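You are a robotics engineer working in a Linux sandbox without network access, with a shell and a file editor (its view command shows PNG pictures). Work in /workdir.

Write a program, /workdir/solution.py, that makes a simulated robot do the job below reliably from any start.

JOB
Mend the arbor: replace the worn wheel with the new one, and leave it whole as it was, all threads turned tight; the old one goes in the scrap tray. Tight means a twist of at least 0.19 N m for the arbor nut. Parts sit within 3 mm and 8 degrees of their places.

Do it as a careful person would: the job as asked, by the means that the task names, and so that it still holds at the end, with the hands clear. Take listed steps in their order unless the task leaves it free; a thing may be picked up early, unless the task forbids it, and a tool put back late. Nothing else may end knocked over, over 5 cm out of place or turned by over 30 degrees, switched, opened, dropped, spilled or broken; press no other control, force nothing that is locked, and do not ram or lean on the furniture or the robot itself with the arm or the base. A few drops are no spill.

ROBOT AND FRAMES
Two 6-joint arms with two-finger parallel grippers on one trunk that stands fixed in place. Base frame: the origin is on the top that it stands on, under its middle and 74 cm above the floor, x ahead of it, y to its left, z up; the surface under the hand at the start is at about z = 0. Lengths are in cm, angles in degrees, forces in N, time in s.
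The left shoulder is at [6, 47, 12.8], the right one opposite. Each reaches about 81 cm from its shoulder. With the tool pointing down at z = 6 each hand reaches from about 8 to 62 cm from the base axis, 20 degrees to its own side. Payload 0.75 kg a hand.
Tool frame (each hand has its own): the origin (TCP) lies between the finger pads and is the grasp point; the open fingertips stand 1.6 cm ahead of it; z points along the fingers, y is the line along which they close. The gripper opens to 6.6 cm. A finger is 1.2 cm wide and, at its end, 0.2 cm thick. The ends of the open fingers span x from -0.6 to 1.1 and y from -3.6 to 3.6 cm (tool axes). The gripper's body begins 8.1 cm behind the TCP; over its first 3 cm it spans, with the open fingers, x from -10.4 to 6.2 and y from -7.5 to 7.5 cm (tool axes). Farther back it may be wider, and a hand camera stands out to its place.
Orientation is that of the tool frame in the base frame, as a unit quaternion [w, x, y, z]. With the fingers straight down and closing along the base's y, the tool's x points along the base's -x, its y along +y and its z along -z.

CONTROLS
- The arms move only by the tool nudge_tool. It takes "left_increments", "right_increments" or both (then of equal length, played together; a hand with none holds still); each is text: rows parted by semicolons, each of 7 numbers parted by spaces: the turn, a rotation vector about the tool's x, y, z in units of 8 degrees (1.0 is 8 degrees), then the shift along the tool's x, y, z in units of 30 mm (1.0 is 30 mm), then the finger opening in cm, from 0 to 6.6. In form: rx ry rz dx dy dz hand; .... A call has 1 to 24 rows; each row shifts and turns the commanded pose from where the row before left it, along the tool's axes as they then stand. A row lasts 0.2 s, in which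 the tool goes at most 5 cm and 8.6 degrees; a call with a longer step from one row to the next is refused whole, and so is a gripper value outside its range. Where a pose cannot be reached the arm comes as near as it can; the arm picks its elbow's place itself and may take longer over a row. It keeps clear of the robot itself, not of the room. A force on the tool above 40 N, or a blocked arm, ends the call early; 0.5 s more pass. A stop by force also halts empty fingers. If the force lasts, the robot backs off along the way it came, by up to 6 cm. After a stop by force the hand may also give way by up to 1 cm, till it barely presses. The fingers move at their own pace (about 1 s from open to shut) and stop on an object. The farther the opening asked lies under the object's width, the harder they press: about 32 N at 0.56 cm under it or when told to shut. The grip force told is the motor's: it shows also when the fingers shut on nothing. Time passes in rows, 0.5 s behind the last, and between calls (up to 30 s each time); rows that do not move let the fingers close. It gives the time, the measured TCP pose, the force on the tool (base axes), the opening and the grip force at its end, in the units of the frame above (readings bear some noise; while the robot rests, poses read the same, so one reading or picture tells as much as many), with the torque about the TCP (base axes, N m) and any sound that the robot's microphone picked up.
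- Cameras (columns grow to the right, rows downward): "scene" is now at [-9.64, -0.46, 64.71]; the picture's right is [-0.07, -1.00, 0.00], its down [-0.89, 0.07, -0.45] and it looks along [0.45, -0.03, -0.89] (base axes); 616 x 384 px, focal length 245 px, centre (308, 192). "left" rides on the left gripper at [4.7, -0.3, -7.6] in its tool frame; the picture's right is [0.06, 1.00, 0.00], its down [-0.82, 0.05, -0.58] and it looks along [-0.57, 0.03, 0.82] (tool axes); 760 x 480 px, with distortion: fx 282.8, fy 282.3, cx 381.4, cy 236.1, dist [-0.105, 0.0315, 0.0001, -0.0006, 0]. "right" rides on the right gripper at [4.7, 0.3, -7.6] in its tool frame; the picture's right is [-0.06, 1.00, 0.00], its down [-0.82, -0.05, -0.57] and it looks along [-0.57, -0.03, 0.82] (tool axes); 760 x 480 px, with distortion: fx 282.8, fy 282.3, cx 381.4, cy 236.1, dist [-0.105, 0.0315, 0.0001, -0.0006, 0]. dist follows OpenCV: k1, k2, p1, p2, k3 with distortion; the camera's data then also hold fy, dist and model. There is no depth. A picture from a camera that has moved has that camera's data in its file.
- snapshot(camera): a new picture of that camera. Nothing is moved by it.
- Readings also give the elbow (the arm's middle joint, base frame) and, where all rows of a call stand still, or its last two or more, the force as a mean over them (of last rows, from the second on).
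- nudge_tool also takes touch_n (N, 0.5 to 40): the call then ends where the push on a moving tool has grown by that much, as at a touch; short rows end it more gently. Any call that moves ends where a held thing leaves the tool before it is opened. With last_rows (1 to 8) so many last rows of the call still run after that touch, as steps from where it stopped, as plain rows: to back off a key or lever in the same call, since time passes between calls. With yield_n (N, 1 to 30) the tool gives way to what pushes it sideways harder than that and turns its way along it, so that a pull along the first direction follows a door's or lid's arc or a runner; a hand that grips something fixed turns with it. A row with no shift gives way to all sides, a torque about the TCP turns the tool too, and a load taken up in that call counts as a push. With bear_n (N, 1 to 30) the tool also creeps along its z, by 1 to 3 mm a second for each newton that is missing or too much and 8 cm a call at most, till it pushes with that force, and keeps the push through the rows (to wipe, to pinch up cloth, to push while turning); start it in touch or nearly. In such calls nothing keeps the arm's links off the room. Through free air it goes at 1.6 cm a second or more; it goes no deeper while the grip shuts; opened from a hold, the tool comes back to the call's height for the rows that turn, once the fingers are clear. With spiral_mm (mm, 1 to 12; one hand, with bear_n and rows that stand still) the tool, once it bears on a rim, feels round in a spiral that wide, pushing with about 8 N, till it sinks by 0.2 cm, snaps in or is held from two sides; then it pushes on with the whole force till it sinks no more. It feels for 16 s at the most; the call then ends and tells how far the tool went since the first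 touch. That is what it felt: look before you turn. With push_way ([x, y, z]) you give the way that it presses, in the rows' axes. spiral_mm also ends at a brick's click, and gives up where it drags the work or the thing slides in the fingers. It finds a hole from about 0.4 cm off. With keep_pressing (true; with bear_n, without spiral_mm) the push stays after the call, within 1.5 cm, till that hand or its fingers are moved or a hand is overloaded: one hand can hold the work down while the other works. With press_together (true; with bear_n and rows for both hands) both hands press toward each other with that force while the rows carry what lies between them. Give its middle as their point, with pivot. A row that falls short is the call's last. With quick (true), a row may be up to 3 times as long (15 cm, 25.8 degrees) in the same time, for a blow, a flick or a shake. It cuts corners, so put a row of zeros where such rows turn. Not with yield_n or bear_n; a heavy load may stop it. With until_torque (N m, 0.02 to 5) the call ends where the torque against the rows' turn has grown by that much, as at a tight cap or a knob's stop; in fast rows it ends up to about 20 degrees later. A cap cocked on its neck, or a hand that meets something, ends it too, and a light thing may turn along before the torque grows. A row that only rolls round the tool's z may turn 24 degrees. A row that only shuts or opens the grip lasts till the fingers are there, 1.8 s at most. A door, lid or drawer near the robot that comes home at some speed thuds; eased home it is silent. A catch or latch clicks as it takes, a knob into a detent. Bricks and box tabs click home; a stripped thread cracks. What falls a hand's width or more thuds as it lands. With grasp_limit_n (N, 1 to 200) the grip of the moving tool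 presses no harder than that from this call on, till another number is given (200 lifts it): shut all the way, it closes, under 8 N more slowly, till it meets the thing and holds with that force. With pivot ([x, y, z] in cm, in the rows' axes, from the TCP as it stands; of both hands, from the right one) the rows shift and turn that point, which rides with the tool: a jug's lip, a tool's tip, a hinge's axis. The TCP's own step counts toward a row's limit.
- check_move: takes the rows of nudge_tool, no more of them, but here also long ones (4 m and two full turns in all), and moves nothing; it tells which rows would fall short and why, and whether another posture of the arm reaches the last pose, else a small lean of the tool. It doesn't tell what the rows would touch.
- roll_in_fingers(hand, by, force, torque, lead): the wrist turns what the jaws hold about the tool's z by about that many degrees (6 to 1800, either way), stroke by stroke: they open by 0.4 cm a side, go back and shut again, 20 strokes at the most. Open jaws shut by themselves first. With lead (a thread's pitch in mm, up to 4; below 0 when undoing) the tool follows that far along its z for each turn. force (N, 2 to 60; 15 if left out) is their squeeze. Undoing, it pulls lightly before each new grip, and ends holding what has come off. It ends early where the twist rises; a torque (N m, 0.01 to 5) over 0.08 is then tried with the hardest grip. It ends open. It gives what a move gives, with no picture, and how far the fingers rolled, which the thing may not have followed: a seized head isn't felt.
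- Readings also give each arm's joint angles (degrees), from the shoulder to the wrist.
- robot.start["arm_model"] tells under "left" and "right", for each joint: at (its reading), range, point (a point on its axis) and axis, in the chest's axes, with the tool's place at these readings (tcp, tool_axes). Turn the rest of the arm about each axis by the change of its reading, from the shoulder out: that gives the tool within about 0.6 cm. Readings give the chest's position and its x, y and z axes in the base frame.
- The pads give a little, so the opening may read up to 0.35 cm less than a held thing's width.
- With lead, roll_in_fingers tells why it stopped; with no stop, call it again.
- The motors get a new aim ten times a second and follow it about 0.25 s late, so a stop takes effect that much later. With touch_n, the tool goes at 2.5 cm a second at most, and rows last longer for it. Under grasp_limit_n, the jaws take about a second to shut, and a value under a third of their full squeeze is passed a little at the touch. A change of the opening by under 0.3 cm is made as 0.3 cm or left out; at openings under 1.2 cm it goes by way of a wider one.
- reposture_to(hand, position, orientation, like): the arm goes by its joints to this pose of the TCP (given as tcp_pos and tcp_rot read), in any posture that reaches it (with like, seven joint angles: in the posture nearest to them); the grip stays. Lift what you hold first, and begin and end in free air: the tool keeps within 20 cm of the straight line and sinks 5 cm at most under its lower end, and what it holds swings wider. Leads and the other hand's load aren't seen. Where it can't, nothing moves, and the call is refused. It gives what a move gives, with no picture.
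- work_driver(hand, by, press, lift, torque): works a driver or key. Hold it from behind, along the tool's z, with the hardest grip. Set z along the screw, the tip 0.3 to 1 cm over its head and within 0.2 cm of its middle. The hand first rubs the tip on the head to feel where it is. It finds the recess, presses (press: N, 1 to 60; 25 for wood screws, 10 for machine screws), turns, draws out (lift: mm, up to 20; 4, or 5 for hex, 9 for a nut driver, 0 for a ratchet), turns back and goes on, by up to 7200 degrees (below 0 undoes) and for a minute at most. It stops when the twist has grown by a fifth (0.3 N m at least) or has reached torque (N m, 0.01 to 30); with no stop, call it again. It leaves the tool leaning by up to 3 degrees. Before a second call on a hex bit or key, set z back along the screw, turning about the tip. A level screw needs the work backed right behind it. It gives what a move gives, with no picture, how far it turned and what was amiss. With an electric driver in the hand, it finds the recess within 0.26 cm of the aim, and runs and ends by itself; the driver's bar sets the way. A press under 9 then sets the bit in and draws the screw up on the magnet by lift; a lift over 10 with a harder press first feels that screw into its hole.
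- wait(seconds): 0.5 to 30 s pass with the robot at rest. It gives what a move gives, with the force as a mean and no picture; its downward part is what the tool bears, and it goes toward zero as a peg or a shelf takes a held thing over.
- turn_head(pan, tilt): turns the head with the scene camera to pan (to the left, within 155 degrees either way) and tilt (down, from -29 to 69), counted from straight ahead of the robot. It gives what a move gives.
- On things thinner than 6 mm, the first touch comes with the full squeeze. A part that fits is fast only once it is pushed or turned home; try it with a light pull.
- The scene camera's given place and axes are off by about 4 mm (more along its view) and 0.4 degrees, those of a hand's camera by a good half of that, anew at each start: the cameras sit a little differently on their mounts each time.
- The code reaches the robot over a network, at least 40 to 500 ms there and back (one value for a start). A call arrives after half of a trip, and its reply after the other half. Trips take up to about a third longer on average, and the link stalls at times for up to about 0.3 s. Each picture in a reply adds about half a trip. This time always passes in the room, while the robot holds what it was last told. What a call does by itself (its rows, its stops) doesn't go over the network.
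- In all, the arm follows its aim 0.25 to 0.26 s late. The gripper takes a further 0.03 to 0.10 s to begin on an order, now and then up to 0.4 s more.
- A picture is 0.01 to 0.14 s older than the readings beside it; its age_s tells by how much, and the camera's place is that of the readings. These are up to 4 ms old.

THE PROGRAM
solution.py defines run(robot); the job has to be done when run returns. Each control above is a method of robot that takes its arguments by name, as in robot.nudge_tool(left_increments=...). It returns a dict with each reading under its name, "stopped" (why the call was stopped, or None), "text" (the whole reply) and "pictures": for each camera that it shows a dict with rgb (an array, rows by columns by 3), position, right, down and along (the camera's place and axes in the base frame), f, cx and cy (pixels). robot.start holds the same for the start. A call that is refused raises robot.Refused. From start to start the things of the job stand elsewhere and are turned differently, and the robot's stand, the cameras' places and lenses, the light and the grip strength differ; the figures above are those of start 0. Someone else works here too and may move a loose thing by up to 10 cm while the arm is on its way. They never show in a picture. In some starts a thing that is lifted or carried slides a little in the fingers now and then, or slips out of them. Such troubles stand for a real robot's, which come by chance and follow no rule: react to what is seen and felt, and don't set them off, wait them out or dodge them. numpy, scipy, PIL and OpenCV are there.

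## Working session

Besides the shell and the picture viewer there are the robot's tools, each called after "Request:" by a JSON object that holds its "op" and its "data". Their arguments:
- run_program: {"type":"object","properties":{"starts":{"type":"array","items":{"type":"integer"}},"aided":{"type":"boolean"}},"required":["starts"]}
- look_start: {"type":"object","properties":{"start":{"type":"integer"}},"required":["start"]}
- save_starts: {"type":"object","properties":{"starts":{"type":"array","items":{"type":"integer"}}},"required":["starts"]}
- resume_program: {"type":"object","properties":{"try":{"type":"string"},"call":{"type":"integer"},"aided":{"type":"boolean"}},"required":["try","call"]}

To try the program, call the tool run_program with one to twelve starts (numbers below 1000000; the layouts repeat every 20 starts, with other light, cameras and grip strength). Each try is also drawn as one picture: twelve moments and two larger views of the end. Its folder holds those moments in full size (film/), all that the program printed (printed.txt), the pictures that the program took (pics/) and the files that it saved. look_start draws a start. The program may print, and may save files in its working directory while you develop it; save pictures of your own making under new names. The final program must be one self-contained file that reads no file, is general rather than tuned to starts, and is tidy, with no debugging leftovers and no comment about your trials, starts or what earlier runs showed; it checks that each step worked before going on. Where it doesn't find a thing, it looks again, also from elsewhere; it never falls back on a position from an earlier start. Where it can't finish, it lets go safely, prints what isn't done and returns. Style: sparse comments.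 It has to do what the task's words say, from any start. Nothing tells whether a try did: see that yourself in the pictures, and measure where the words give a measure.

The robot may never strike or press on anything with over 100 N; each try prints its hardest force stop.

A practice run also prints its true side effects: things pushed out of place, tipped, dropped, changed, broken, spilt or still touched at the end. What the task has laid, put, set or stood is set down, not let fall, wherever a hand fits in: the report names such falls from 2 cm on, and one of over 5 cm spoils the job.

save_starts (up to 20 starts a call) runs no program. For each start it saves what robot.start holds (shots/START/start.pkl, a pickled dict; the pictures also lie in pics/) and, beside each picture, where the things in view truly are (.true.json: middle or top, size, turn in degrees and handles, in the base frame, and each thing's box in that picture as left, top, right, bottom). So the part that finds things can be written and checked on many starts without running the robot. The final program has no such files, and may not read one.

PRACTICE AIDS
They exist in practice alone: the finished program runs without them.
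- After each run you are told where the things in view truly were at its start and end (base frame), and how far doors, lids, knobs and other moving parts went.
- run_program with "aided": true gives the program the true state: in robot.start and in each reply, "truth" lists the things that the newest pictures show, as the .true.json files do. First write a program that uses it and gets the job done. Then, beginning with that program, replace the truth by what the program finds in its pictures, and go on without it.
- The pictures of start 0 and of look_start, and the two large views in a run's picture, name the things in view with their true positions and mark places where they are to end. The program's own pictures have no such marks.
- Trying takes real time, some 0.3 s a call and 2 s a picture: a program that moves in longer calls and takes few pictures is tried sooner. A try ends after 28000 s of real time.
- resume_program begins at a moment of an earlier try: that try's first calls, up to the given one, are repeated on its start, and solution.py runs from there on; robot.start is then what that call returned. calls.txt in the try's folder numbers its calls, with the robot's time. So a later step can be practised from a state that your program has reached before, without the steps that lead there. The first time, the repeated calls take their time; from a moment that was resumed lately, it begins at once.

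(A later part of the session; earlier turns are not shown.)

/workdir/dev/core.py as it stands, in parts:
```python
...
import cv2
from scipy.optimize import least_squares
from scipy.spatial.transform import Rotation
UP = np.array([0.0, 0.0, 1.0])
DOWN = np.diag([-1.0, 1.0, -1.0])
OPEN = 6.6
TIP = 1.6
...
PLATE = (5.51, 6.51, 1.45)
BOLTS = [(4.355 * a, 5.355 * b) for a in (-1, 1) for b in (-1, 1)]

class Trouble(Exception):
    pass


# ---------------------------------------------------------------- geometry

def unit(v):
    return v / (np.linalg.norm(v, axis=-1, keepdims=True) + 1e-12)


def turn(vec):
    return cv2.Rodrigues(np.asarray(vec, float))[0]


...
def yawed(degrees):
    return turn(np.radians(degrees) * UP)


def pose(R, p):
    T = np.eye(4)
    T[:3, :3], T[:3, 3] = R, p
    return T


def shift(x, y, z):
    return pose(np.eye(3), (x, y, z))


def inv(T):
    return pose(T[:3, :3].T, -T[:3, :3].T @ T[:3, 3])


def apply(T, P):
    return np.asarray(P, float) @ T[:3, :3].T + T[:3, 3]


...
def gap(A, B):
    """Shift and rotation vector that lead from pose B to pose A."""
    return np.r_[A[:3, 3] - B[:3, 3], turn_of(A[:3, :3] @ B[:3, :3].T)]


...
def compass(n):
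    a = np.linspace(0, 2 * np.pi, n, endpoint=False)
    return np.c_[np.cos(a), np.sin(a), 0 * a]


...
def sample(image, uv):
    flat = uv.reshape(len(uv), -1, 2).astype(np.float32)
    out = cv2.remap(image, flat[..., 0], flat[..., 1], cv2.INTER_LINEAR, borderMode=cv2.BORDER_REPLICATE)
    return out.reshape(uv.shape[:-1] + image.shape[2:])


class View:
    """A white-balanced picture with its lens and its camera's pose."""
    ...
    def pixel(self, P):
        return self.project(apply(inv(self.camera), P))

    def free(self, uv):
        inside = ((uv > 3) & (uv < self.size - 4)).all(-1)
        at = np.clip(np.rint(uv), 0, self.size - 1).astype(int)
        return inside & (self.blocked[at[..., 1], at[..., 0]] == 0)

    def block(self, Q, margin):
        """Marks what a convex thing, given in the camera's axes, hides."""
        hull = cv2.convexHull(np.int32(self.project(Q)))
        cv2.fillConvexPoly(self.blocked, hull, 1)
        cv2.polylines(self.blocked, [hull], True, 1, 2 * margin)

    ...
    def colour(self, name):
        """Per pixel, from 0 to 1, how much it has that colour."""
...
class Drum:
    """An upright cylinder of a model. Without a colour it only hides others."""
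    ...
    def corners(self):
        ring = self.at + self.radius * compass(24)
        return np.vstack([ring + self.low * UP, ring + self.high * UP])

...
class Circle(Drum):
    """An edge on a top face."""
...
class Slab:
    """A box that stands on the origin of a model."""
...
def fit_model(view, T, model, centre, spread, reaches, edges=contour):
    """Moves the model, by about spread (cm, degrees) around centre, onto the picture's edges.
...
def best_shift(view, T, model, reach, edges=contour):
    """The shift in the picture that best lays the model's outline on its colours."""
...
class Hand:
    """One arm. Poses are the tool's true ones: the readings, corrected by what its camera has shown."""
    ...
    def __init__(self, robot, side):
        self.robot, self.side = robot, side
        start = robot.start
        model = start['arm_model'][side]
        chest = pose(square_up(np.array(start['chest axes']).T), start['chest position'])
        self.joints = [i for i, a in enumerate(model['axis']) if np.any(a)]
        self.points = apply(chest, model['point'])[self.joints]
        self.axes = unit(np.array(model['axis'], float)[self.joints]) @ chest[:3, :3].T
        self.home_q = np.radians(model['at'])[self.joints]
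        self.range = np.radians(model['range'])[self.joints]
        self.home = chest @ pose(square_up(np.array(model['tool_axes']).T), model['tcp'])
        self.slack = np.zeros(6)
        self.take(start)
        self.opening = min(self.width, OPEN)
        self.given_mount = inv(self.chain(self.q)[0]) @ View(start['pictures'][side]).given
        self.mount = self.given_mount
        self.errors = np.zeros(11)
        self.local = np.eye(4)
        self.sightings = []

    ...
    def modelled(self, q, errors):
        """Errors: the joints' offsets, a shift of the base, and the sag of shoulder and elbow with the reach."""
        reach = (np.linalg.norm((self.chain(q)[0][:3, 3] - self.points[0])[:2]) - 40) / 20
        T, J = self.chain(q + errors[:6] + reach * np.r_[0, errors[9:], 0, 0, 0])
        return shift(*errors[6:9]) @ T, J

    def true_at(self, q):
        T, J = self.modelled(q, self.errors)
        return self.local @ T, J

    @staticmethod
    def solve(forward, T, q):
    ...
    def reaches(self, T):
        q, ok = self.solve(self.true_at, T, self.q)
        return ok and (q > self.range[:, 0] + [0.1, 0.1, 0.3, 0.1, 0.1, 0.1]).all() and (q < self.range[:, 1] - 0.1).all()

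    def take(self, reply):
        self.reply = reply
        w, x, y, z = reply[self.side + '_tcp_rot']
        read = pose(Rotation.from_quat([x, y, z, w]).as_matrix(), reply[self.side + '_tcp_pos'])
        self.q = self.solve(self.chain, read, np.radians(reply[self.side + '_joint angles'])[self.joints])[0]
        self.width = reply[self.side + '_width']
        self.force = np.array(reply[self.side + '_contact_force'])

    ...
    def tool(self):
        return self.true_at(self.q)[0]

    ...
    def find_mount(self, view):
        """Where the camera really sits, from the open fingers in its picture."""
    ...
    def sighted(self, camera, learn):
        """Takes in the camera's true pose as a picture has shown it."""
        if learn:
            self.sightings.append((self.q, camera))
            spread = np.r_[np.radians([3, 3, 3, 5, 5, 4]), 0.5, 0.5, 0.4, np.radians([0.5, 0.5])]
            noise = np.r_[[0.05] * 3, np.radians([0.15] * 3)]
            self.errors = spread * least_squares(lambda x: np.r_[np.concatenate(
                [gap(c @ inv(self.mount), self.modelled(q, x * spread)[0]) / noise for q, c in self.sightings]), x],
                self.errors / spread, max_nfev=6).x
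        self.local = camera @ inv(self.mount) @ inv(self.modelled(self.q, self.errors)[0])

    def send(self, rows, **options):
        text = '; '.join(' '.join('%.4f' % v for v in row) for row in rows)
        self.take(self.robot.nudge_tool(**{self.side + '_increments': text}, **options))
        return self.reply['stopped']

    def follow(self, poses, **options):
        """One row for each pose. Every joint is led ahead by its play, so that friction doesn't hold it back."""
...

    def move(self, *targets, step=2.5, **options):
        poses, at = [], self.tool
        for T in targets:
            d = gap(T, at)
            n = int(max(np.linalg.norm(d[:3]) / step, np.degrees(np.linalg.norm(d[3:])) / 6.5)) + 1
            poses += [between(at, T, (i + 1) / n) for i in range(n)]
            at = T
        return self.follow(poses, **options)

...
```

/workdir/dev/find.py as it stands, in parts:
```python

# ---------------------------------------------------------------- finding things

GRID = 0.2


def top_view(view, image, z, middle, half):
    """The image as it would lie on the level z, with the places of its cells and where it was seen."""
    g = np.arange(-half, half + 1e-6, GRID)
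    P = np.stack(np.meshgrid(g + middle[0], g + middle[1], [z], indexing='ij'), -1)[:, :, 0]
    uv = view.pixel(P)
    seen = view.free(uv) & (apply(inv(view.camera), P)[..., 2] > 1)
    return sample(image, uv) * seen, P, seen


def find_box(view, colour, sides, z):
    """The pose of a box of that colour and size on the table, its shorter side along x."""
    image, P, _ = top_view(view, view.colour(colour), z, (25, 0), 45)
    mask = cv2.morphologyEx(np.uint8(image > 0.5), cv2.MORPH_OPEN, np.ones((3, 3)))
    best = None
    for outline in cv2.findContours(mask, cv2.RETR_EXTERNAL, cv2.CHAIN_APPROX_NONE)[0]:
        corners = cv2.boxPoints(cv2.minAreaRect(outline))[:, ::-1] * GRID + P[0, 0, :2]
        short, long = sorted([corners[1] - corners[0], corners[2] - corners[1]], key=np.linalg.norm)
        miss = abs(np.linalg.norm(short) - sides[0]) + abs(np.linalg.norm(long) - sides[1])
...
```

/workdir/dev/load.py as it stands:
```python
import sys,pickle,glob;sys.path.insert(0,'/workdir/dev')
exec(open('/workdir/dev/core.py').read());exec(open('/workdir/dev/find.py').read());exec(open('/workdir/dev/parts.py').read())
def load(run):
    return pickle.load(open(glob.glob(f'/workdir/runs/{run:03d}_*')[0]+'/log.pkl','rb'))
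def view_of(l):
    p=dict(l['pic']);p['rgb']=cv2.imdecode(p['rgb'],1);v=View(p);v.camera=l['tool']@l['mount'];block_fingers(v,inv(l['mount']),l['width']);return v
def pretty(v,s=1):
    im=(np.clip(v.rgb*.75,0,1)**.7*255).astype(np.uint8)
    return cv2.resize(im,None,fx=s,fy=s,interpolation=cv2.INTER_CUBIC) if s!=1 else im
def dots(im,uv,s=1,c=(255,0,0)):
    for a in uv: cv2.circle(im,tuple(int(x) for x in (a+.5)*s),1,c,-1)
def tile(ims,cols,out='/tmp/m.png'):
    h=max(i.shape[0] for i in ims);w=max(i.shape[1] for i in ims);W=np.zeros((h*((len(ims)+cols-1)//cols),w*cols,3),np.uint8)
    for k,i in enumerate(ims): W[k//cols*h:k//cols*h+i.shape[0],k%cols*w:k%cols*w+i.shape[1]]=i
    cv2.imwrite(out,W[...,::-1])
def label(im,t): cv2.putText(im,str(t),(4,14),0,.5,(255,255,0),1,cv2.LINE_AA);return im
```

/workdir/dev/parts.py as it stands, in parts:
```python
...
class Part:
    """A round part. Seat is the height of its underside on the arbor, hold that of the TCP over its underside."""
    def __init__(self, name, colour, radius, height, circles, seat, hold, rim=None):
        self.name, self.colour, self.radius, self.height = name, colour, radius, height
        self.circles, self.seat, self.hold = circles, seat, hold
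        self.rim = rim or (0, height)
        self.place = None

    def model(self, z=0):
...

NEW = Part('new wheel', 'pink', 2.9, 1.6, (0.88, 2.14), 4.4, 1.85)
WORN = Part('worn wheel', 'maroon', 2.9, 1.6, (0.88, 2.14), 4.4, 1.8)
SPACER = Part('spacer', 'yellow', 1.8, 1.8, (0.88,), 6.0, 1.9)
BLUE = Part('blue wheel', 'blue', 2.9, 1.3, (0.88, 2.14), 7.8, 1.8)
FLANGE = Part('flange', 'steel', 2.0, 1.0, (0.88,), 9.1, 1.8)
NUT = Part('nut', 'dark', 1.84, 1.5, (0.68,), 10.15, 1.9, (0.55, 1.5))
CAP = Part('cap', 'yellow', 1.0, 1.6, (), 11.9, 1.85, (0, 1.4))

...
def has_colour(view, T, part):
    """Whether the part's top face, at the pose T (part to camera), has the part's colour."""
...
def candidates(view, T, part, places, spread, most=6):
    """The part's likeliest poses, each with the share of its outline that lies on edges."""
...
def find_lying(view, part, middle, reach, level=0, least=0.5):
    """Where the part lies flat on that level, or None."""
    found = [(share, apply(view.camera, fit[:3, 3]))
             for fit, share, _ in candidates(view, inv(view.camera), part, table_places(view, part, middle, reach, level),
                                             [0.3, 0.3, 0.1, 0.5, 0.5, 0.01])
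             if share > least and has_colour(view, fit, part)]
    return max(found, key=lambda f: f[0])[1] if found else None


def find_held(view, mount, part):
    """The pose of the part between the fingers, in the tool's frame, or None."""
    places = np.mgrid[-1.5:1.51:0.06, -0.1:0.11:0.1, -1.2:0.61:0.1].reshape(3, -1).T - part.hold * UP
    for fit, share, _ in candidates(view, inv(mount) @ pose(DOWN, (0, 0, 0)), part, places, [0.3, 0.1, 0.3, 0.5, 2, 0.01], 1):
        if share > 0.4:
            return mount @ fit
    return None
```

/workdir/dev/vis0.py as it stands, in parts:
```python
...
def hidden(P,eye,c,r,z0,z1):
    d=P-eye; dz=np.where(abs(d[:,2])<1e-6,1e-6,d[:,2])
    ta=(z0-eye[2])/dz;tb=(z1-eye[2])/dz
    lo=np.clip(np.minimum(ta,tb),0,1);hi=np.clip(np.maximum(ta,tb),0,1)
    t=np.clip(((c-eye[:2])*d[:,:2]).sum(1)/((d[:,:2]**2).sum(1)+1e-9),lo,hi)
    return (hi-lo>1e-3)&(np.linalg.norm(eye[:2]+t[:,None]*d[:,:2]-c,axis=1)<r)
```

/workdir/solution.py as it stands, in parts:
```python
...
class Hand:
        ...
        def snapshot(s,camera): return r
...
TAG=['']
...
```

```bash
cd /workdir; python3 - <<'E'
s=open('dev/core.py').read()
s=s.replace('''class Trouble(Exception):
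    pass
''','''class Trouble(Exception):
    """The job can't go on."""


class Miss(Trouble):
    """A step has failed and can be tried again."""
''')
s=s.replace('''def shift(x, y, z):''','''def upright(place, z, yaw=0):
    """The tool's pose with the fingers straight down."""
    return pose(yawed(yaw) @ DOWN, (place[0], place[1], z))


def yaw_of(T):
    return np.degrees(np.arctan2(-T[0, 1], T[1, 1]))


def shift(x, y, z):''')
s=s.replace("q, ok = self.solve(self.true_at, T, self.q)\n        return ok and","q, ok = self.solve(self.true_at, T, self.home_q)\n        return ok and")
a=s.index("    def move(self, *targets")
s=s[:a]+'''    def way(self, *targets, step=2.5):
        poses, at = [], self.tool
        for T in targets:
            d = gap(T, at)
            if abs(yaw_of(T) - yaw_of(at)) > 170:
                d[3:] = np.radians(yaw_of(T) - yaw_of(at)) * UP
            n = int(max(np.linalg.norm(d[:3]) / step, np.degrees(np.linalg.norm(d[3:])) / 7)) + 1
            poses += [pose(turn(d[3:] * i / n) @ at[:3, :3], at[:3, 3] + d[:3] * i / n) for i in range(1, n)] + [T]
            at = T
        return poses

    def move(self, *targets, step=2.5, **options):
        return self.follow(self.way(*targets, step=step), **options)

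    def settle(self, T, within=0.06, tries=5):
        for _ in range(tries):
            d = gap(T, self.tool)
            if np.linalg.norm(d[:2]) < within and abs(d[2]) < 2 * within and np.linalg.norm(d[3:5]) < 0.1 * within:
                return True
            self.move(T)
        return False

    def grip(self, opening, **options):
        self.opening = opening
        return self.send([[0, 0, 0, 0, 0, 0, opening]], **options)

    def roll(self, yaw, step=22, **options):
        """Turns the upright tool to that yaw by the wrist alone."""
        by = yaw_of(self.tool) - yaw
        n = min(int(abs(by) / step) + 1, 24)
        return self.send([[0, 0, by / n / 8, 0, 0, 0, self.opening]] * n, **options)
'''
open('dev/core.py','w').write(s)

s=open('dev/find.py').read()
s='''

# ---------------------------------------------------------------- finding things

def find_box(view, colour, sides, z, middle=(25, 0), reach=40):
    """The pose of a box of that colour and size on the table, or None. Part of it may be hidden."""
    cell = 0.25
    g = np.arange(-reach, reach + 1e-6, cell)
    P = np.stack(np.meshgrid(g + middle[0], g + middle[1], [z], indexing='ij'), -1)[:, :, 0]
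    uv = view.pixel(P)
    seen = view.free(uv) & (apply(inv(view.camera), P)[..., 2] > 1)
    image = np.float32(np.where(sample(view.colour(colour), uv) > 0.5, 1, -0.5) * seen)
    g = np.arange(-10, 10.01, cell)
    cells = np.stack(np.meshgrid(g, g, [0], indexing='ij'), -1)[:, :, 0]
    best = (0.25 * sides[0] * sides[1], None)
    for yaw in sorted(range(-90, 90, 3), key=abs):
        inside = np.clip((np.array(sides) / 2 - abs(cells @ yawed(yaw))[..., :2]).min(2) / cell + 0.5, 0, 1)
        area = cv2.filter2D(image, -1, np.float32(inside), borderType=cv2.BORDER_CONSTANT) * cell ** 2
        if area.max() > best[0] + 0.5:
            best = area.max(), pose(yawed(yaw), P[area > area.max() - 2].mean(0) * [1, 1, 0])
    return best[1]
'''
open('dev/find2.py','w').write(s)
E
cat > /tmp/v.py <<'E'
exec(open('/workdir/dev/load.py').read());old=find_box
exec(open('/workdir/dev/find2.py').read())
np.set_printoptions(precision=1,suppress=True,linewidth=200)
import pickle,json,time
f=lambda T:None if T is None else (T[:2,3],round(yaw_of(T)))
for k in range(0,20,2):
    s=pickle.load(open(f'/workdir/shots/{k}/start.pkl','rb'));v=View(s['pictures']['scene']);t=time.time()
    print(k,*f(old(v,'green',(11,13),1.0)),*f(find_box(v,'green',(11,13),1.0)),*f(old(v,'red',(12,14),1.6)),*f(find_box(v,'red',(12,14),1.6)),round(time.time()-t,1))
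L=load(11)
for i in (0,4,12,32,36,37,38): print(i,f(find_box(view_of(L[i]),'red',(12,14),1.6,(22,-10),20)))
E
python3 /tmp/v.py
```

```text
0 [22.6 10.4] 0 [22.5 10.4] 0 [22.8 -9.8] 0 [22.9 -9.8] 0 0.5
2 [26.3  5.1] 0 [26.1  5.1] 0 [ 26.6 -15. ] 0 [ 26.8 -15.1] 0 0.5
4 [26.5  5.3] 0 [26.5  5.3] 0 [ 26.7 -14.5] 0 [ 26.8 -14.6] 0 0.5
6 [27.2 10.5] 0 [27.1 10.5] 0 [27.4 -9.6] 0 [27.6 -9.6] 0 0.5
8 [21.9 10.7] 0 [21.8 10.6] 0 [22.  -9.4] 0 [22.1 -9.4] 0 0.5
10 [22.  4.] 0 [21.9  4. ] 0 [ 22.1 -16.2] -1 [ 22.2 -16.2] 0 0.5
12 [22.1  9.8] 0 [22.   9.8] 0 [ 22.3 -10.2] 0 [ 22.4 -10.1] 0 0.5
14 [22.4 10.2] 1 [22.2 10.1] 0 [22.8 -9.9] 0 [22.9 -9.9] 0 0.5
16 [22.8 10.3] 0 [22.5 10.4] 0 [ 22.9 -10.2] 0 [ 23.1 -10.1] 0 0.5
18 [22.3  9.9] 0 [22.1  9.9] 0 [ 22.3 -10.3] 0 [ 22.5 -10.2] 0 0.5
0 (array([23. , -9.7]), 0)
4 (array([22.7, -9.6]), 0)
12 (array([22.8, -9.9]), 0)
32 (array([22.8, -9.3]), 0)
36 (array([22.7, -9.2]), 0)
37 (array([21.9, -8.8]), 0)
38 (array([22.6, -9.1]), 0)
```

```bash
cd /workdir; mv dev/find2.py dev/find.py; cat > dev/job.py <<'E'


# ---------------------------------------------------------------- the job

SHAFT_TOP = 13.0
SHOULDER = 9.9
PITCH = 0.175
THREAD = 1.3
TRAY = (12, 14, 2.8)
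TRAY_FLOOR = 0.4
TIGHT = 0.4


def hand_points(opening):
    """Points on the underside of the gripper, in the tool's frame."""
    points = [np.mgrid[-10.4:6.3:0.83, -7.5:7.6:1, -8.1:-8:1].reshape(3, -1).T, [(6.2, y, -6.8) for y in range(-2, 3)]]
    for z in np.linspace(-5.5, TIP, 9):
        back, front, thick = [np.interp(z, (-5.5, -4, -2, TIP), v)
                              for v in ((-2.6, -2.1, -1.4, -0.6), (2.2, 2, 1.6, 1.1), (4.2, 4.2, 2, 0.3))]
        points.append([(x, side * (opening / 2 + y), z) for side in (-1, 1)
                       for x in np.linspace(back, front, 3) for y in np.linspace(0, thick, 3)])
    return np.vstack(points)


class Job:
    def __init__(self, robot):
        self.robot = robot
        self.hand = Hand(robot, 'left')
        self.stack = [WORN, SPACER, BLUE, FLANGE, NUT, CAP]
        self.loose = {}
        self.part = self.grasp = None
        self.arbor = self.tray = None

    @property
    def axis(self):
        return self.arbor[:3, 3]

    # ------------------------------------------------------------ room to move

    def clearance(self, P, without=None):
        """How far the points keep from everything that stands on the table."""
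        drums = [(self.axis, 1.0, SHAFT_TOP), (self.axis, 3.3, 4.4), ((0, 0), 5.5, 3), ((0, 0), 3, 70),
                 (self.hand.points[0], 11, 4), (self.hand.points[0], 7, 20)]
        drums += [(self.axis, p.radius, p.seat + p.height) for p in self.stack if p is not without]
        drums += [(at, p.radius, at[2] + p.height) for p, at in self.loose.items() if p is not without]
        gaps = [np.maximum(np.linalg.norm(P[:, :2] - at[:2], axis=1) - r, P[:, 2] - top) for at, r, top in drums]
        for T, (x, y, top) in ((self.arbor, PLATE), (self.tray, np.array(TRAY) / (2, 2, 1))):
            Q = apply(inv(T), P)
            gaps.append(np.max([abs(Q[:, 0]) - x, abs(Q[:, 1]) - y, Q[:, 2] - top - 0.2], 0))
        # The leaflet leans back behind the arbor and whatever lies on the table.
        front = max([self.axis[0] + 10] + [at[0] + p.radius + 1 for p, at in self.loose.items()])
        gaps.append(front + 0.6 * P[:, 2] - P[:, 0])
        return np.min(gaps)

    def load_points(self):
        points = hand_points(self.hand.opening if self.part is None else 2 * self.part.radius)
        if self.part is None:
            return points
        return np.vstack([points, apply(self.grasp, np.vstack([k * self.part.radius * compass(12) for k in (0.5, 1)]))])

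    def travel(self, target):
        """Goes up as far as need be, across, and down to the target."""
        here, points = self.hand.tool, self.load_points()
        z = max(here[2, 3], target[2, 3])
        while True:
            start, end = [shift(0, 0, z - T[2, 3]) @ T for T in (here, target)]
            across = self.hand.way(end, at=start, step=1.5)
            if z > 16 or min(self.clearance(apply(T, points)) for T in [start] + across) > 1.2:
                break
            z += 1
        stopped = self.hand.move(start, end, target)
        self.check_hold()
        if stopped:
            raise Miss('the hand was stopped on its way')

    def check_hold(self):
        if self.part and self.hand.width < 2 * self.part.radius - 0.6:
            raise Miss('the %s left the fingers' % self.part.name)

    # ------------------------------------------------------------ looking

    def scene(self):
        return View(self.robot.snapshot(camera='scene')['pictures']['scene'])

    def look(self):
        """A picture from the hand, in which what it holds is found anew and then masked."""
        view = self.hand.look()
        if self.part:
            grasp = find_held(view, self.hand.mount, self.part)
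            self.check_hold()
            self.grasp = self.grasp if grasp is None else grasp
            view.block(apply(inv(self.hand.mount) @ self.grasp, Drum(None, self.part.radius, 0, self.part.height).corners()), 4)
        return view

    def arbor_model(self):
        model = [Slab('green', *PLATE)] + [Drum('bolt', 0.47, 1.45, 1.7, at) for at in BOLTS]
        model += [Drum(None, 2, 3.4, 4.4), Drum('steel', 0.8, 4.4, SHOULDER - 0.2), Drum(None, 0.6, SHOULDER, SHAFT_TOP - 0.1)]
        for part in self.stack:
            model += part.model(part.seat) if part in (self.stack[-1], BLUE) else [Drum(None, part.radius, part.seat, part.seat + part.height)]
        if CAP not in self.stack:
            model.append(Circle(0.52, SHAFT_TOP))
        return model

    def sight_arbor(self, learn=False):
        view = self.look()
        T, share, _ = fit_model(view, inv(view.camera) @ self.arbor, self.arbor_model(), 6 * UP,
                                [0.5, 0.5, 0.5, 1, 1, 1], (10, 7, 5, 3, 2, 2))
        if share > 0.45:
            view.camera = self.arbor @ inv(T)
            self.hand.sighted(view.camera, learn)
        return view

    def survey(self):
        """Finds arbor, tray and new wheel, and learns how the arm's readings differ from its true pose."""
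        other = Hand(self.robot, 'right')
        other.move(upright((24, -36), other.tool[2, 3]))
        view = self.scene()
        self.arbor = find_box(view, 'green', (2 * PLATE[0], 2 * PLATE[1]), 1.0)
        self.tray = find_box(view, 'red', TRAY[:2], 1.6)
        if self.arbor is None or self.tray is None:
            raise Trouble('arbor or tray not found')
        wheel = find_lying(view, NEW, self.axis, 45)
        if wheel is not None:
            self.loose[NEW] = wheel
        hand = self.hand
        hand.move(upright(self.axis, 21))
        hand.find_mount(hand.look())
        view = hand.look()
        model = [Slab('green', *PLATE)] + [Drum('bolt', 0.47, 1.45, 1.7, at) for at in BOLTS] + [
            Drum({BLUE: 'blue', CAP: 'yellow'}.get(p), p.radius, p.seat + p.rim[0], p.seat + p.rim[1]) for p in self.stack]
        T = inv(view.camera) @ self.arbor
        du, dv = best_shift(view, T, model, 60)
        T = pose(turn([-dv / view.f[1], du / view.f[0], 0]), (0, 0, 0)) @ T
        T, share, _ = fit_model(view, T, model, 6 * UP, [2, 2, 2, 6, 6, 6], (16, 14, 10, 7, 5, 4, 3, 2, 2))
        if share < 0.5:
            raise Trouble('the arbor is not seen from the hand')
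        hand.sighted(self.arbor @ inv(T), True)
        for x, y, z in ((3, 9, 18), (-5, 3, 18), (0, 0, 16.5)):
            hand.move(upright(self.axis + (x, y, 0), z))
            self.sight_arbor(True)

    def height_on_shaft(self, view, part):
        """The height of the part's underside if it is seen on the shaft, else None."""
        places = self.axis + np.arange(part.seat - 0.4, SHAFT_TOP + 0.1, 0.05)[:, None] * UP
        for fit, share, _ in candidates(view, inv(view.camera), part, places, [0.03, 0.03, 0.2, 0.5, 0.5, 0.01], 2):
            if share > 0.4 and has_colour(view, fit, part):
                return apply(view.camera, fit[:3, 3])[2]
        return None

    def search(self, part, near):
        """Looks for a loose part, first around the given place and then all over the table."""
        places = [(x, y, 0) for x in (12, 22, 31) for y in (-6, 10, 26)]
        for place in [near] + sorted(places, key=lambda p: np.linalg.norm(p[:2] - near[:2])):
            for yaw in (0, 60, -60)[:3 if place is near else 1]:
                if self.hand.reaches(upright(place, 17, yaw)):
                    self.travel(upright(place, 17, yaw))
                    found = find_lying(self.look(), part, place, 25)
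                    if found is not None:
                        self.loose[part] = found
                        return
        raise Trouble('the %s is not found' % part.name)

    # ------------------------------------------------------------ taking

    def opening_for(self, part):
        return min(2 * part.radius + 1.5, OPEN)

    def close_on(self, part):
        self.hand.grip(max(2 * part.radius - 0.8, 0))
        if abs(self.hand.width - 2 * part.radius + 0.1) > 0.35:
            raise Miss('the fingers did not close on the %s' % part.name)
        self.part, self.grasp = part, pose(DOWN, part.hold * UP)

    def best_yaw(self, part, place):
        points = hand_points(self.opening_for(part))
        choices = sorted((min(self.clearance(apply(upright(place, place[2] + part.hold, yaw), points), part), 2.0)
                          - abs(yaw) / 200, yaw) for yaw in range(-165, 166, 15))
        for _, yaw in reversed(choices):
            if all(self.hand.reaches(upright(place, z, yaw)) for z in (2, 12)):
                return yaw
        raise Trouble('the %s is out of reach' % part.name)

    def fetch(self, part):
        """Picks a loose part up from the table."""
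        hand = self.hand
        hand.opening = self.opening_for(part)
        if part not in self.loose:
            self.search(part, self.axis + (0, 14, 0))
        for _ in range(5):
            place = self.loose[part]
            yaw = self.best_yaw(part, place)
            for z, slack in ((8.5, 1.5), (part.height + 2.8, 0.7)):
                self.travel(upright(self.loose[part], place[2] + z, yaw))
                found = find_lying(self.look(), part, place, 13, place[2])
                if found is None:
                    self.search(part, place)
                    break
                moved, self.loose[part] = np.linalg.norm(found - self.loose[part]), found
                if moved > slack:
                    break
            else:
                break
        else:
            raise Trouble('the %s does not lie still' % part.name)
        place = self.loose[part]
        hand.settle(upright(place, place[2] + part.height + 2.3, yaw), 0.08)
        target = upright(place, place[2] + part.hold, yaw)
        hand.move(target, step=0.4, touch_n=12)
        if hand.tool[2, 3] > target[2, 3] + 0.7:
            raise Miss('the fingers came down on the %s' % part.name)
        hand.settle(target, 0.08, 2)
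        self.close_on(part)
        del self.loose[part]
        hand.move(shift(0, 0, 3.5) @ target, step=1)
        self.check_hold()

    def reach_down(self, part, z):
        """Brings the open fingers down around a part on the shaft."""
        hand = self.hand
        hand.opening = self.opening_for(part)
        self.travel(upright(self.axis, 16.5))
        self.sight_arbor()
        hand.move(upright(self.axis, z + part.height + 2.6))
        self.sight_arbor()
        hand.settle(upright(self.axis, z + part.height + 2.3), 0.08)
        hand.move(upright(self.axis, z + part.hold), step=0.5, touch_n=15)
        if hand.tool[2, 3] > z + part.hold + 0.7:
            raise Miss('the fingers came down on the %s' % part.name)
        hand.settle(upright(self.axis, z + part.hold), 0.08)

    def draw_off(self, force):
        """Lifts the held part off the shaft."""
        hand, part = self.hand, self.part
        for _ in range(4):
            stopped = hand.move(upright(self.axis, SHAFT_TOP + 1.3 + part.hold, yaw_of(hand.tool)), step=0.7, touch_n=force)
            self.check_hold()
            if not stopped or hand.tool[2, 3] > SHAFT_TOP + 0.8 + part.hold:
                self.stack.remove(part)
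                return
        raise Miss('the %s sticks on the shaft' % part.name)

    def take_off(self, part):
        if part is NUT:
            self.undo_nut()
        else:
            self.reach_down(part, part.seat)
            self.close_on(part)
        self.draw_off(32 if part is CAP else 15)

    # ------------------------------------------------------------ setting down

    def let_go(self, rise):
        part, self.part = self.part, None
        self.hand.grip(self.opening_for(part))
        self.hand.move(shift(0, 0, rise) @ self.hand.tool, step=1.5)

    def lower_onto(self, target):
        """Lowers the held part till it rests. Target is the tool's pose at which it should."""
        hand = self.hand
        hand.move(shift(0, 0, 1.0) @ target, step=1.5, touch_n=15)
        self.check_hold()
        hand.move(shift(0, 0, -0.4) @ target, step=0.2, touch_n=9)
        self.check_hold()
        return hand.tool[2, 3] - target[2, 3]

    def free_place(self, part):
        ring, points = part.radius * compass(16), hand_points(self.opening_for(part))
        places = np.mgrid[-16:7:1.5, 10:31:1.5, 0:1].reshape(3, -1).T + self.axis
        for place in sorted(places, key=lambda p: np.linalg.norm(p - self.axis)):
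            if (self.clearance(place + ring - 5 * UP) > 3 and self.clearance(apply(upright(place, part.hold), points)) > 1.5
                    and self.hand.reaches(upright(place, 2))):
                return place
        raise Trouble('no room for the %s' % part.name)

    def park(self):
        part = self.part
        place = self.free_place(part)
        self.travel(upright(place, 8))
        self.look()
        target = upright(place, self.grasp[2, 3])
        if self.lower_onto(target) > 0.7:
            raise Miss('something lies under the %s' % part.name)
        self.loose[part] = apply(self.hand.tool, self.grasp[:3, 3]) * [1, 1, 0]
        self.let_go(4)

    def tray_pose(self):
        """The tool's pose for setting the wheel down in the tray, leaning as little as the reach allows."""
        home = unit((self.hand.points[0] - self.tray[:3, 3]) * [1, 1, 0])
        for lean in range(0, 31, 3):
            for offset in np.arange(0, min(lean / 4, 2.4) + 0.01, 0.6):
                along = self.tray[:3, 1] * np.sign(self.tray[:3, 1] @ home)
                R = turn(np.radians(lean) * np.cross(UP, along)) @ yawed(np.degrees(np.arctan2(-along[1], -along[0]))) @ DOWN
                T = pose(R, self.tray[:3, 3] + offset * along)
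                rim = apply(pose(R, (0, 0, 0)) @ self.grasp, WORN.radius * compass(24))
                T[:3, 3] += TRAY_FLOOR * UP - np.r_[rim[:, :2].mean(0), rim[:, 2].min()]
                if all(self.hand.reaches(shift(*(z * UP - 0.5 * home)) @ T) for z in (0, 5)):
                    return T
        raise Trouble('the tray is out of reach')

    def scrap(self):
        hand = self.hand
        for _ in range(4):
            self.travel(shift(0, 0, 5) @ self.tray_pose())
            seen = find_box(self.look(), 'red', TRAY[:2], 1.6, self.tray[:3, 3], 22)
            if seen is None:
                raise Miss('the tray is not seen')
            moved, self.tray = np.linalg.norm(seen[:3, 3] - self.tray[:3, 3]), seen
            if moved < 1.5:
                break
        target = self.tray_pose()
        hand.move(shift(0, 0, 3.5) @ target)
        if self.lower_onto(target) > 1.0:
            raise Miss('the worn wheel does not reach the floor of the tray')
        self.let_go(6)

    # ------------------------------------------------------------ putting on

    def over_shaft(self, z):
        """The tool's pose that has the held part's underside on the axis at that height."""
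        lean = self.grasp[:3, 2]
        R = DOWN @ turn(np.cross(lean, -UP) * (np.linalg.norm(lean[:2]) > 0.04))
        return pose(R, self.axis + z * UP - R @ self.grasp[:3, 3])

    def held_height(self):
        return apply(self.hand.tool, self.grasp[:3, 3])[2]

    def slide_on(self, rest):
        """Leads the held part over the shaft and down to that height."""
        hand, part = self.hand, self.part
        self.travel(self.over_shaft(SHAFT_TOP + 1.5))
        self.sight_arbor()
        hand.settle(self.over_shaft(SHAFT_TOP + 0.5), 0.05)
        for _ in range(4):
            hand.move(self.over_shaft(max(self.held_height() - 1.6, rest - 0.3)), step=0.2, touch_n=8)
            self.check_hold()
            if self.held_height() < SHAFT_TOP - 0.5:
                break
            hand.send([[0, 0, 0, 0, 0, 0, hand.opening]] * 2, bear_n=8, spiral_mm=4)
            self.check_hold()
        else:
            raise Miss('the %s does not find the shaft' % part.name)
        for _ in range(4):
            if self.held_height() < rest + 0.25:
                return
            hand.move(self.over_shaft(rest - 0.3), step=0.4, touch_n=10)
            self.check_hold()
        raise Miss('the %s sticks on the shaft' % part.name)
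E
python3 - <<'E'
s=open('/workdir/dev/core.py').read()
s=s.replace('''    def way(self, *targets, step=2.5):
        poses, at = [], self.tool
''','''    def way(self, *targets, at, step):
        poses = []
''').replace("self.follow(self.way(*targets, step=step), **options)","self.follow(self.way(*targets, at=self.tool, step=step), **options)")
open('/workdir/dev/core.py','w').write(s)
s=open('/workdir/dev/parts.py').read()
s=s.replace("        self.place = None\n","")
s=s.replace("    return max(found, key=lambda f: f[0])[1] if found else None","    return max(found, key=lambda f: f[0])[1] if found else None")
open('/workdir/dev/parts.py','w').write(s)
E
cat > dev/dbg.py <<'E'


import pickle, os, sys, functools
np.set_printoptions(precision=2,suppress=True,linewidth=200)
LOG=[];TAG=[''];CALLS=[0];JOB=[None];NOW=[0.]
PARTS={p.name:p for p in (NEW,WORN,SPACER,BLUE,FLANGE,NUT,CAP)}
class Spy:
    def __init__(s,robot): s._r=robot;s.start=robot.start;s.Refused=robot.Refused;s.last=None
    def __getattr__(s,n):
        f=getattr(s._r,n)
        def g(**k):
            r=f(**k);CALLS[0]+=1;s.last=r;NOW[0]=r.get('time',NOW[0])
            if n!='snapshot':
                keys=('time','left_','right_','chest','head','left joints','right joints')
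                x=' / '.join(x for x in r['text'].split('\n') if x and not x.startswith(keys))
                x=x.replace('the force on the tool changed by as much as was asked','touch').replace("; the commanded pose now lies on the row's line, as far along as the tool got",'')
                if x: print('      >> #%d'%CALLS[0],x[:260])
            elif k['camera']=='scene':
                pic=dict(r['pictures']['scene']);pic['rgb']=cv2.imencode('.jpg',pic['rgb'],[cv2.IMWRITE_JPEG_QUALITY,98])[1]
                LOG.append(dict(pic=pic,side='scene',truth=r.get('truth'),tag=TAG[0],call=CALLS[0]))
            return r
        return g
_look=Hand.look
def _dbg_look(self):
    v=_look(self);r=self.robot.last
    pic=dict(r['pictures'][self.side]); pic['rgb']=cv2.imencode('.png',pic['rgb'],[cv2.IMWRITE_PNG_COMPRESSION,1])[1]
    j=JOB[0]
    v.rec=dict(pic=pic,side=self.side,q=self.q.copy(),tool=self.tool,mount=self.mount,given_mount=self.given_mount,width=self.width,truth=r.get('truth'),tag=TAG[0],time=NOW[0],call=CALLS[0],force=self.force)
    if j: v.rec.update(A=j.arbor,stack=[p.name for p in j.stack],part=j.part and j.part.name,grasp=j.grasp,loose={p.name:x for p,x in j.loose.items()})
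    LOG.append(v.rec); self.truth=r.get('truth')
    return v
Hand.look=_dbg_look
_sighted=Hand.sighted
def _s(self,camera,learn):
    b=self.tool;_sighted(self,camera,learn);d=gap(self.tool,b);LOG[-1]['camera']=camera
    print('      sighted L%d'%(len(LOG)-1),d[:3],np.degrees(d[3:]))
Hand.sighted=_s
def show(h,t=''):
    T=h.tool;l=h.reply;j=JOB[0];o=j.axis if j and j.arbor is not None else 0
    print('    %s #%d t%.0f'%(t,CALLS[0],NOW[0]),T[:3,3]-o,'z',np.round(np.degrees(T[:2,2]),1),'yaw %.0f'%yaw_of(T),'F',h.force,'T',l[h.side+'_torque'],'w',h.width,'g',l[h.side+'_grip_force'])
def truth(h,*names):
    print('      truth',[(t['name'],t['centre'],t['yaw'],t['tilt']) for t in (getattr(h,'truth',0) or []) if 'centre' in t and any(n in t['name'] for n in names)])
def dump(): pickle.dump(LOG,open('log.pkl','wb'))
def _wrap(name):
    f=getattr(Job,name)
    def g(self,*a,**k):
        old=TAG[0];TAG[0]=name+' '+' '.join(x.name for x in a if isinstance(x,Part));t=TAG[0]
        try: r=f(self,*a,**k)
        except Trouble as e: print('  !!',t,e);show(self.hand);raise
        finally: TAG[0]=old
        show(self.hand,t+(' -> %s'%(r,) if isinstance(r,(float,int,np.floating)) else ''));return r
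    setattr(Job,name,g)
for _n in 'survey search fetch reach_down close_on draw_off park scrap slide_on lower_onto undo_nut do_up_nut press_cap stroke best_yaw recover put_on'.split():
    if hasattr(Job,_n): _wrap(_n)
def _wrapf(name):
    f=globals()[name]
    def g(*a,**k):
        r=f(*a,**k);p=[x for x in a if isinstance(x,Part)]
        o=JOB[0].axis if JOB[0] and JOB[0].arbor is not None and name=='find_lying' else 0
        print('      %s L%d'%(name,len(LOG)-1),p[0].name if p else a[1],None if r is None else (r-o if r.ndim==1 else (r[:3,3],np.degrees(r[:2,2]),round(yaw_of(r)))));return r
    globals()[name]=g
for _n in ('find_held','find_lying','find_box'): _wrapf(_n)
def save_job(j,name):
    d=dict(j.__dict__);d.pop('robot');h=d.pop('hand')
    d['stack']=[p.name for p in j.stack];d['loose']={p.name:x for p,x in j.loose.items()};d['part']=j.part and j.part.name
    pickle.dump((d,{k:v for k,v in h.__dict__.items() if k not in('robot','reply')},CALLS[0]),open('state_%s.pkl'%name,'wb'));print('STATE',name,CALLS[0])
def load_job(path,robot):
    d,hd,CALLS[0]=pickle.load(open(path,'rb'));j=Job.__new__(Job);j.__dict__.update(d);j.robot=robot
    j.stack=[PARTS[n] for n in d['stack']];j.loose={PARTS[n]:x for n,x in d['loose'].items()};j.part=d['part'] and PARTS[d['part']]
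    h=Hand.__new__(Hand);h.__dict__.update(hd);h.robot=robot;j.hand=h;h.take(robot.wait(seconds=.5));JOB[0]=j
    return j
E
cat > dev/build.sh <<'E'
cd /workdir; cat dev/core.py dev/find.py dev/parts.py dev/job.py dev/dbg.py dev/x.py > solution.py; python3 -m py_compile solution.py
E
cat > dev/x.py <<'E'
def run(robot):
    robot=Spy(robot);CALLS[0]=342
    A,ds=pickle.load(open('/workdir/runs/011_start0/state_d.pkl','rb'));hs=[]
    r=robot.wait(seconds=.5)
    for d in ds:
        h=Hand.__new__(Hand);h.__dict__.update(d);h.robot=robot;h.take(r);hs.append(h)
    L,R=hs
    j=Job.__new__(Job);j.robot=robot;j.hand=L;j.stack=[];j.part=j.grasp=None;j.arbor=A;j.tray=shift(0,-20,0)@A;JOB[0]=j
    o=A[:3,3]
    j.loose={CAP:o+(0,16,0),NUT:o+(0,22,0),FLANGE:o+(7,16,0),BLUE:o+(8,24,0),SPACER:o+(-7,22,0),WORN:o+(-1,29,0),NEW:o+(-12,6,0)}
    try:
        R.move(upright((24,-30),20),upright((24,-36),28))
        j.fetch(WORN);j.scrap()
        for p in (NEW,SPACER,BLUE,FLANGE):
            j.fetch(p);j.slide_on(p.seat);j.let_go(2);j.stack.append(p)
            v=j.sight_arbor();print('height',j.height_on_shaft(v,p));truth(L,p.name)
        save_job(j,'rings')
        j.fetch(NUT);j.slide_on(NUT.seat+THREAD);L.look();truth(L,'nut')
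        save_job(j,'nut')
    finally: dump()
E
sh dev/build.sh;tail -1 runs/011_start0/calls.txt
```

```text
342 497.3 s nudge_tool
```

Request:
{"op": "resume_program", "data": {"try": "011_start0", "call": 342, "aided": true}}

```text
start 0: the program crashed; ended at 517 s after 13 calls; force stops 0; side effects: ws worn is still touched; picture: runs/012_start0/film.png
truly, at the start (base frame, cm): new wheel middle [9.7, 16.3, 0.8], turned 22.0 degrees; blue wheel middle [22.0, 10.0, 8.5], turned -90.0 degrees; arbor flange middle [22.0, 10.0, 9.6], turned -90.0 degrees; arbor nut middle [22.0, 10.0, 10.9], turned -90.0 degrees; thread cap middle [22.0, 10.0, 12.7], turned -90.0 degrees; worn wheel middle [22.0, 10.0, 5.2], turned -90.0 degrees; scrap tray top [22.0, -10.0, 0.4], turned -90.0 degrees; scrap tray middle [22.0, -10.0, 1.4], turned -90.0 degrees; leaflet middle [54.9, 2.7, 13.3], turned -80.0 degrees
truly, at the end (base frame, cm): arbor flange middle [22.0, 10.0, 3.9], turned -90.0 degrees; new wheel middle [9.7, 16.3, 0.8], turned 22.0 degrees; wheel spacer middle [15.2, 31.6, 0.9], turned -91.0 degrees; blue wheel middle [29.9, 33.5, 0.7], turned -91.0 degrees; arbor flange middle [29.1, 25.9, 0.5], turned -89.0 degrees; arbor nut middle [22.3, 31.6, 0.8], turned 2.0 degrees; thread cap middle [21.8, 26.0, 0.8], turned -90.0 degrees; worn wheel middle [20.3, 38.1, 4.1], turned -91.0 degrees; scrap tray top [22.0, -10.0, 0.4], turned -90.0 degrees; scrap tray middle [22.0, -10.0, 1.4], turned -90.0 degrees
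    best_yaw worn wheel -> -45 #344 t503 [-3.49  4.92 16.69] z [0.6 1.3] yaw 0 F [ 2.7 -7.8  1.5] T [0.16, 0.08, 0.02] w 6.6 g 0.0
      find_lying L0 worn wheel [-1.67 28.8   0.08]
      find_lying L1 worn wheel [-1.67 28.7   0.14]
      >> #351 stopped in row 6 (left hand): touch
    close_on worn wheel #354 t516 [-1.33 29.06  1.98] z [0.5 0.3] yaw -43 F [-2.9  9.2 22.6] T [0.06, -0.39, 0.18] w 5.57 g 18.3
    fetch worn wheel #355 t517 [-2.12 28.34  5.22] z [-0.8 -0.4] yaw -45 F [ 0.5  0.2 -5.4] T [-0.02, -0.15, -0.08] w 5.57 g 18.1
  !! scrap  a place is out of reach
     #355 t517 [-2.12 28.34  5.22] z [-0.8 -0.4] yaw -45 F [ 0.5  0.2 -5.4] T [-0.02, -0.15, -0.08] w 5.57 g 18.1
Traceback (most recent call last):
  File "solution.py", line 1062, in run
    j.fetch(WORN);j.scrap()
                  ~~~~~~~^^
  File "solution.py", line 1026, in g
    try: r=f(self,*a,**k)
           ~^^^^^^^^^^^^^
  File "solution.py", line 934, in scrap
    self.travel(shift(0, 0, 5) @ self.tray_pose())
    ~~~~~~~~~~~^^^^^^^^^^^^^^^^^^^^^^^^^^^^^^^^^^^
  File "solution.py", line 702, in travel
    stopped = self.hand.move(start, end, target)
  File "solution.py", line 492, in move
    return self.follow(self.way(*targets, at=self.tool, step=step), **options)
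           ~~~~~~~~~~~^^^^^^^^^^^^^^^^^^^^^^^^^^^^^^^^^^^^^^^^^^^^^^^^^^^^^^^^
  File "solution.py", line 463, in follow
    raise Trouble('a place is out of reach')
<run_path>.Trouble: a place is out of reach
```

```bash
cut -c1-170 /workdir/runs/012_start0/printed.txt | head -100
```

```text
    best_yaw worn wheel -> -45 #344 t503 [-3.49  4.92 16.69] z [0.6 1.3] yaw 0 F [ 2.7 -7.8  1.5] T [0.16, 0.08, 0.02] w 6.6 g 0.0
      find_lying L0 worn wheel [-1.67 28.8   0.08]
      find_lying L1 worn wheel [-1.67 28.7   0.14]
      >> #351 stopped in row 6 (left hand): touch
    close_on worn wheel #354 t516 [-1.33 29.06  1.98] z [0.5 0.3] yaw -43 F [-2.9  9.2 22.6] T [0.06, -0.39, 0.18] w 5.57 g 18.3
    fetch worn wheel #355 t517 [-2.12 28.34  5.22] z [-0.8 -0.4] yaw -45 F [ 0.5  0.2 -5.4] T [-0.02, -0.15, -0.08] w 5.57 g 18.1
  !! scrap  a place is out of reach
     #355 t517 [-2.12 28.34  5.22] z [-0.8 -0.4] yaw -45 F [ 0.5  0.2 -5.4] T [-0.02, -0.15, -0.08] w 5.57 g 18.1
Traceback (most recent call last):
  File "solution.py", line 1062, in run
    j.fetch(WORN);j.scrap()
                  ~~~~~~~^^
  File "solution.py", line 1026, in g
    try: r=f(self,*a,**k)
           ~^^^^^^^^^^^^^
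  File "solution.py", line 934, in scrap
    self.travel(shift(0, 0, 5) @ self.tray_pose())
    ~~~~~~~~~~~^^^^^^^^^^^^^^^^^^^^^^^^^^^^^^^^^^^
  File "solution.py", line 702, in travel
    stopped = self.hand.move(start, end, target)
  File "solution.py", line 492, in move
    return self.follow(self.way(*targets, at=self.tool, step=step), **options)
           ~~~~~~~~~~~^^^^^^^^^^^^^^^^^^^^^^^^^^^^^^^^^^^^^^^^^^^^^^^^^^^^^^^^
  File "solution.py", line 463, in follow
    raise Trouble('a place is out of reach')
<run_path>.Trouble: a place is out of reach
```

```bash
cd /workdir; python3 - <<'E'
s=open('dev/job.py').read()
a=s.index("    def travel(self");b=s.index("    def check_hold")
s=s[:a]+'''    def travel(self, target):
        """Goes to the target, as high on the way as need be."""
        here, points = self.hand.tool, self.load_points()
        poses, heights = [here] + self.hand.way(target, at=here, step=2), []
        for T in poses:
            P = apply(T, points)
            heights.append(next((z for z in np.arange(T[2, 3], 17, 0.5) if self.clearance(P + (z - T[2, 3]) * UP) > 1.2), max(17, T[2, 3])))
        heights = maximum_filter1d(heights, 3) if len(poses) > 3 else np.array([max(heights)] * len(poses))
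        heights = np.minimum(np.maximum.accumulate(heights), np.maximum.accumulate(heights[::-1])[::-1])
        stopped = self.hand.move(*[shift(0, 0, z - T[2, 3]) @ T for T, z in zip(poses, heights)], target, step=3)
        self.check_hold()
        if stopped:
            raise Miss('the hand was stopped on its way')

'''+s[b:]
s=s.replace('''        hand.move(target, step=0.4, touch_n=12)
        if hand.tool[2, 3] > target[2, 3] + 0.7:
            raise Miss('the fingers came down on the %s' % part.name)
        hand.settle(target, 0.08, 2)
''','''        if hand.move(target, step=0.4, touch_n=12):
            if hand.tool[2, 3] > target[2, 3] + 0.6:
                raise Miss('the fingers came down on the %s' % part.name)
            hand.move(upright(place, hand.tool[2, 3] + 0.15, yaw))
''')
open('dev/job.py','w').write(s)
s=open('dev/core.py').read()
s=s.replace("from scipy.optimize","from scipy.ndimage import maximum_filter1d\nfrom scipy.optimize")
s=s.replace("        self.local = np.eye(4)\n","        self.local = np.zeros(6)\n")
s=s.replace("        return self.local @ T, J\n","        return pose(turn(self.local[3:]) @ T[:3, :3], T[:3, 3] + self.local[:3]), J\n")
s=s.replace("self.local = camera @ inv(self.mount) @ inv(self.modelled(self.q, self.errors)[0])","self.local = gap(camera @ inv(self.mount), self.modelled(self.q, self.errors)[0])")
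open('dev/core.py','w').write(s)
s=open('dev/parts.py').read()
s=s.replace("[0.3, 0.3, 0.1, 0.5, 0.5, 0.01])\n             if","[0.3, 0.3, 0.25, 0.5, 0.5, 0.01])\n             if")
s=s.replace("NEW = Part('new wheel', 'pink', 2.9, 1.6, (0.88, 2.14), 4.4, 1.85)","NEW = Part('new wheel', 'pink', 2.9, 1.6, (0.88, 2.14), 4.4, 1.95)")
s=s.replace("(0.88, 2.14), 4.4, 1.8)","(0.88, 2.14), 4.4, 1.95)").replace("(0.88,), 6.0, 1.9)","(0.88,), 6.0, 2.0)").replace("7.8, 1.8)","7.8, 1.9)").replace("9.1, 1.8)","9.1, 1.85)").replace("10.15, 1.9,","10.15, 1.95,").replace("11.9, 1.85,","11.9, 1.95,")
open('dev/parts.py','w').write(s)
s=open('dev/x.py').read()
s=s.replace("h.take(r);hs.append(h)","h.take(r);hs.append(h);T=h.modelled(h.q,h.errors)[0];h.local=gap(h.local@T,T)")
open('dev/x.py','w').write(s)
E
sh dev/build.sh
```

```text
(no output)
```

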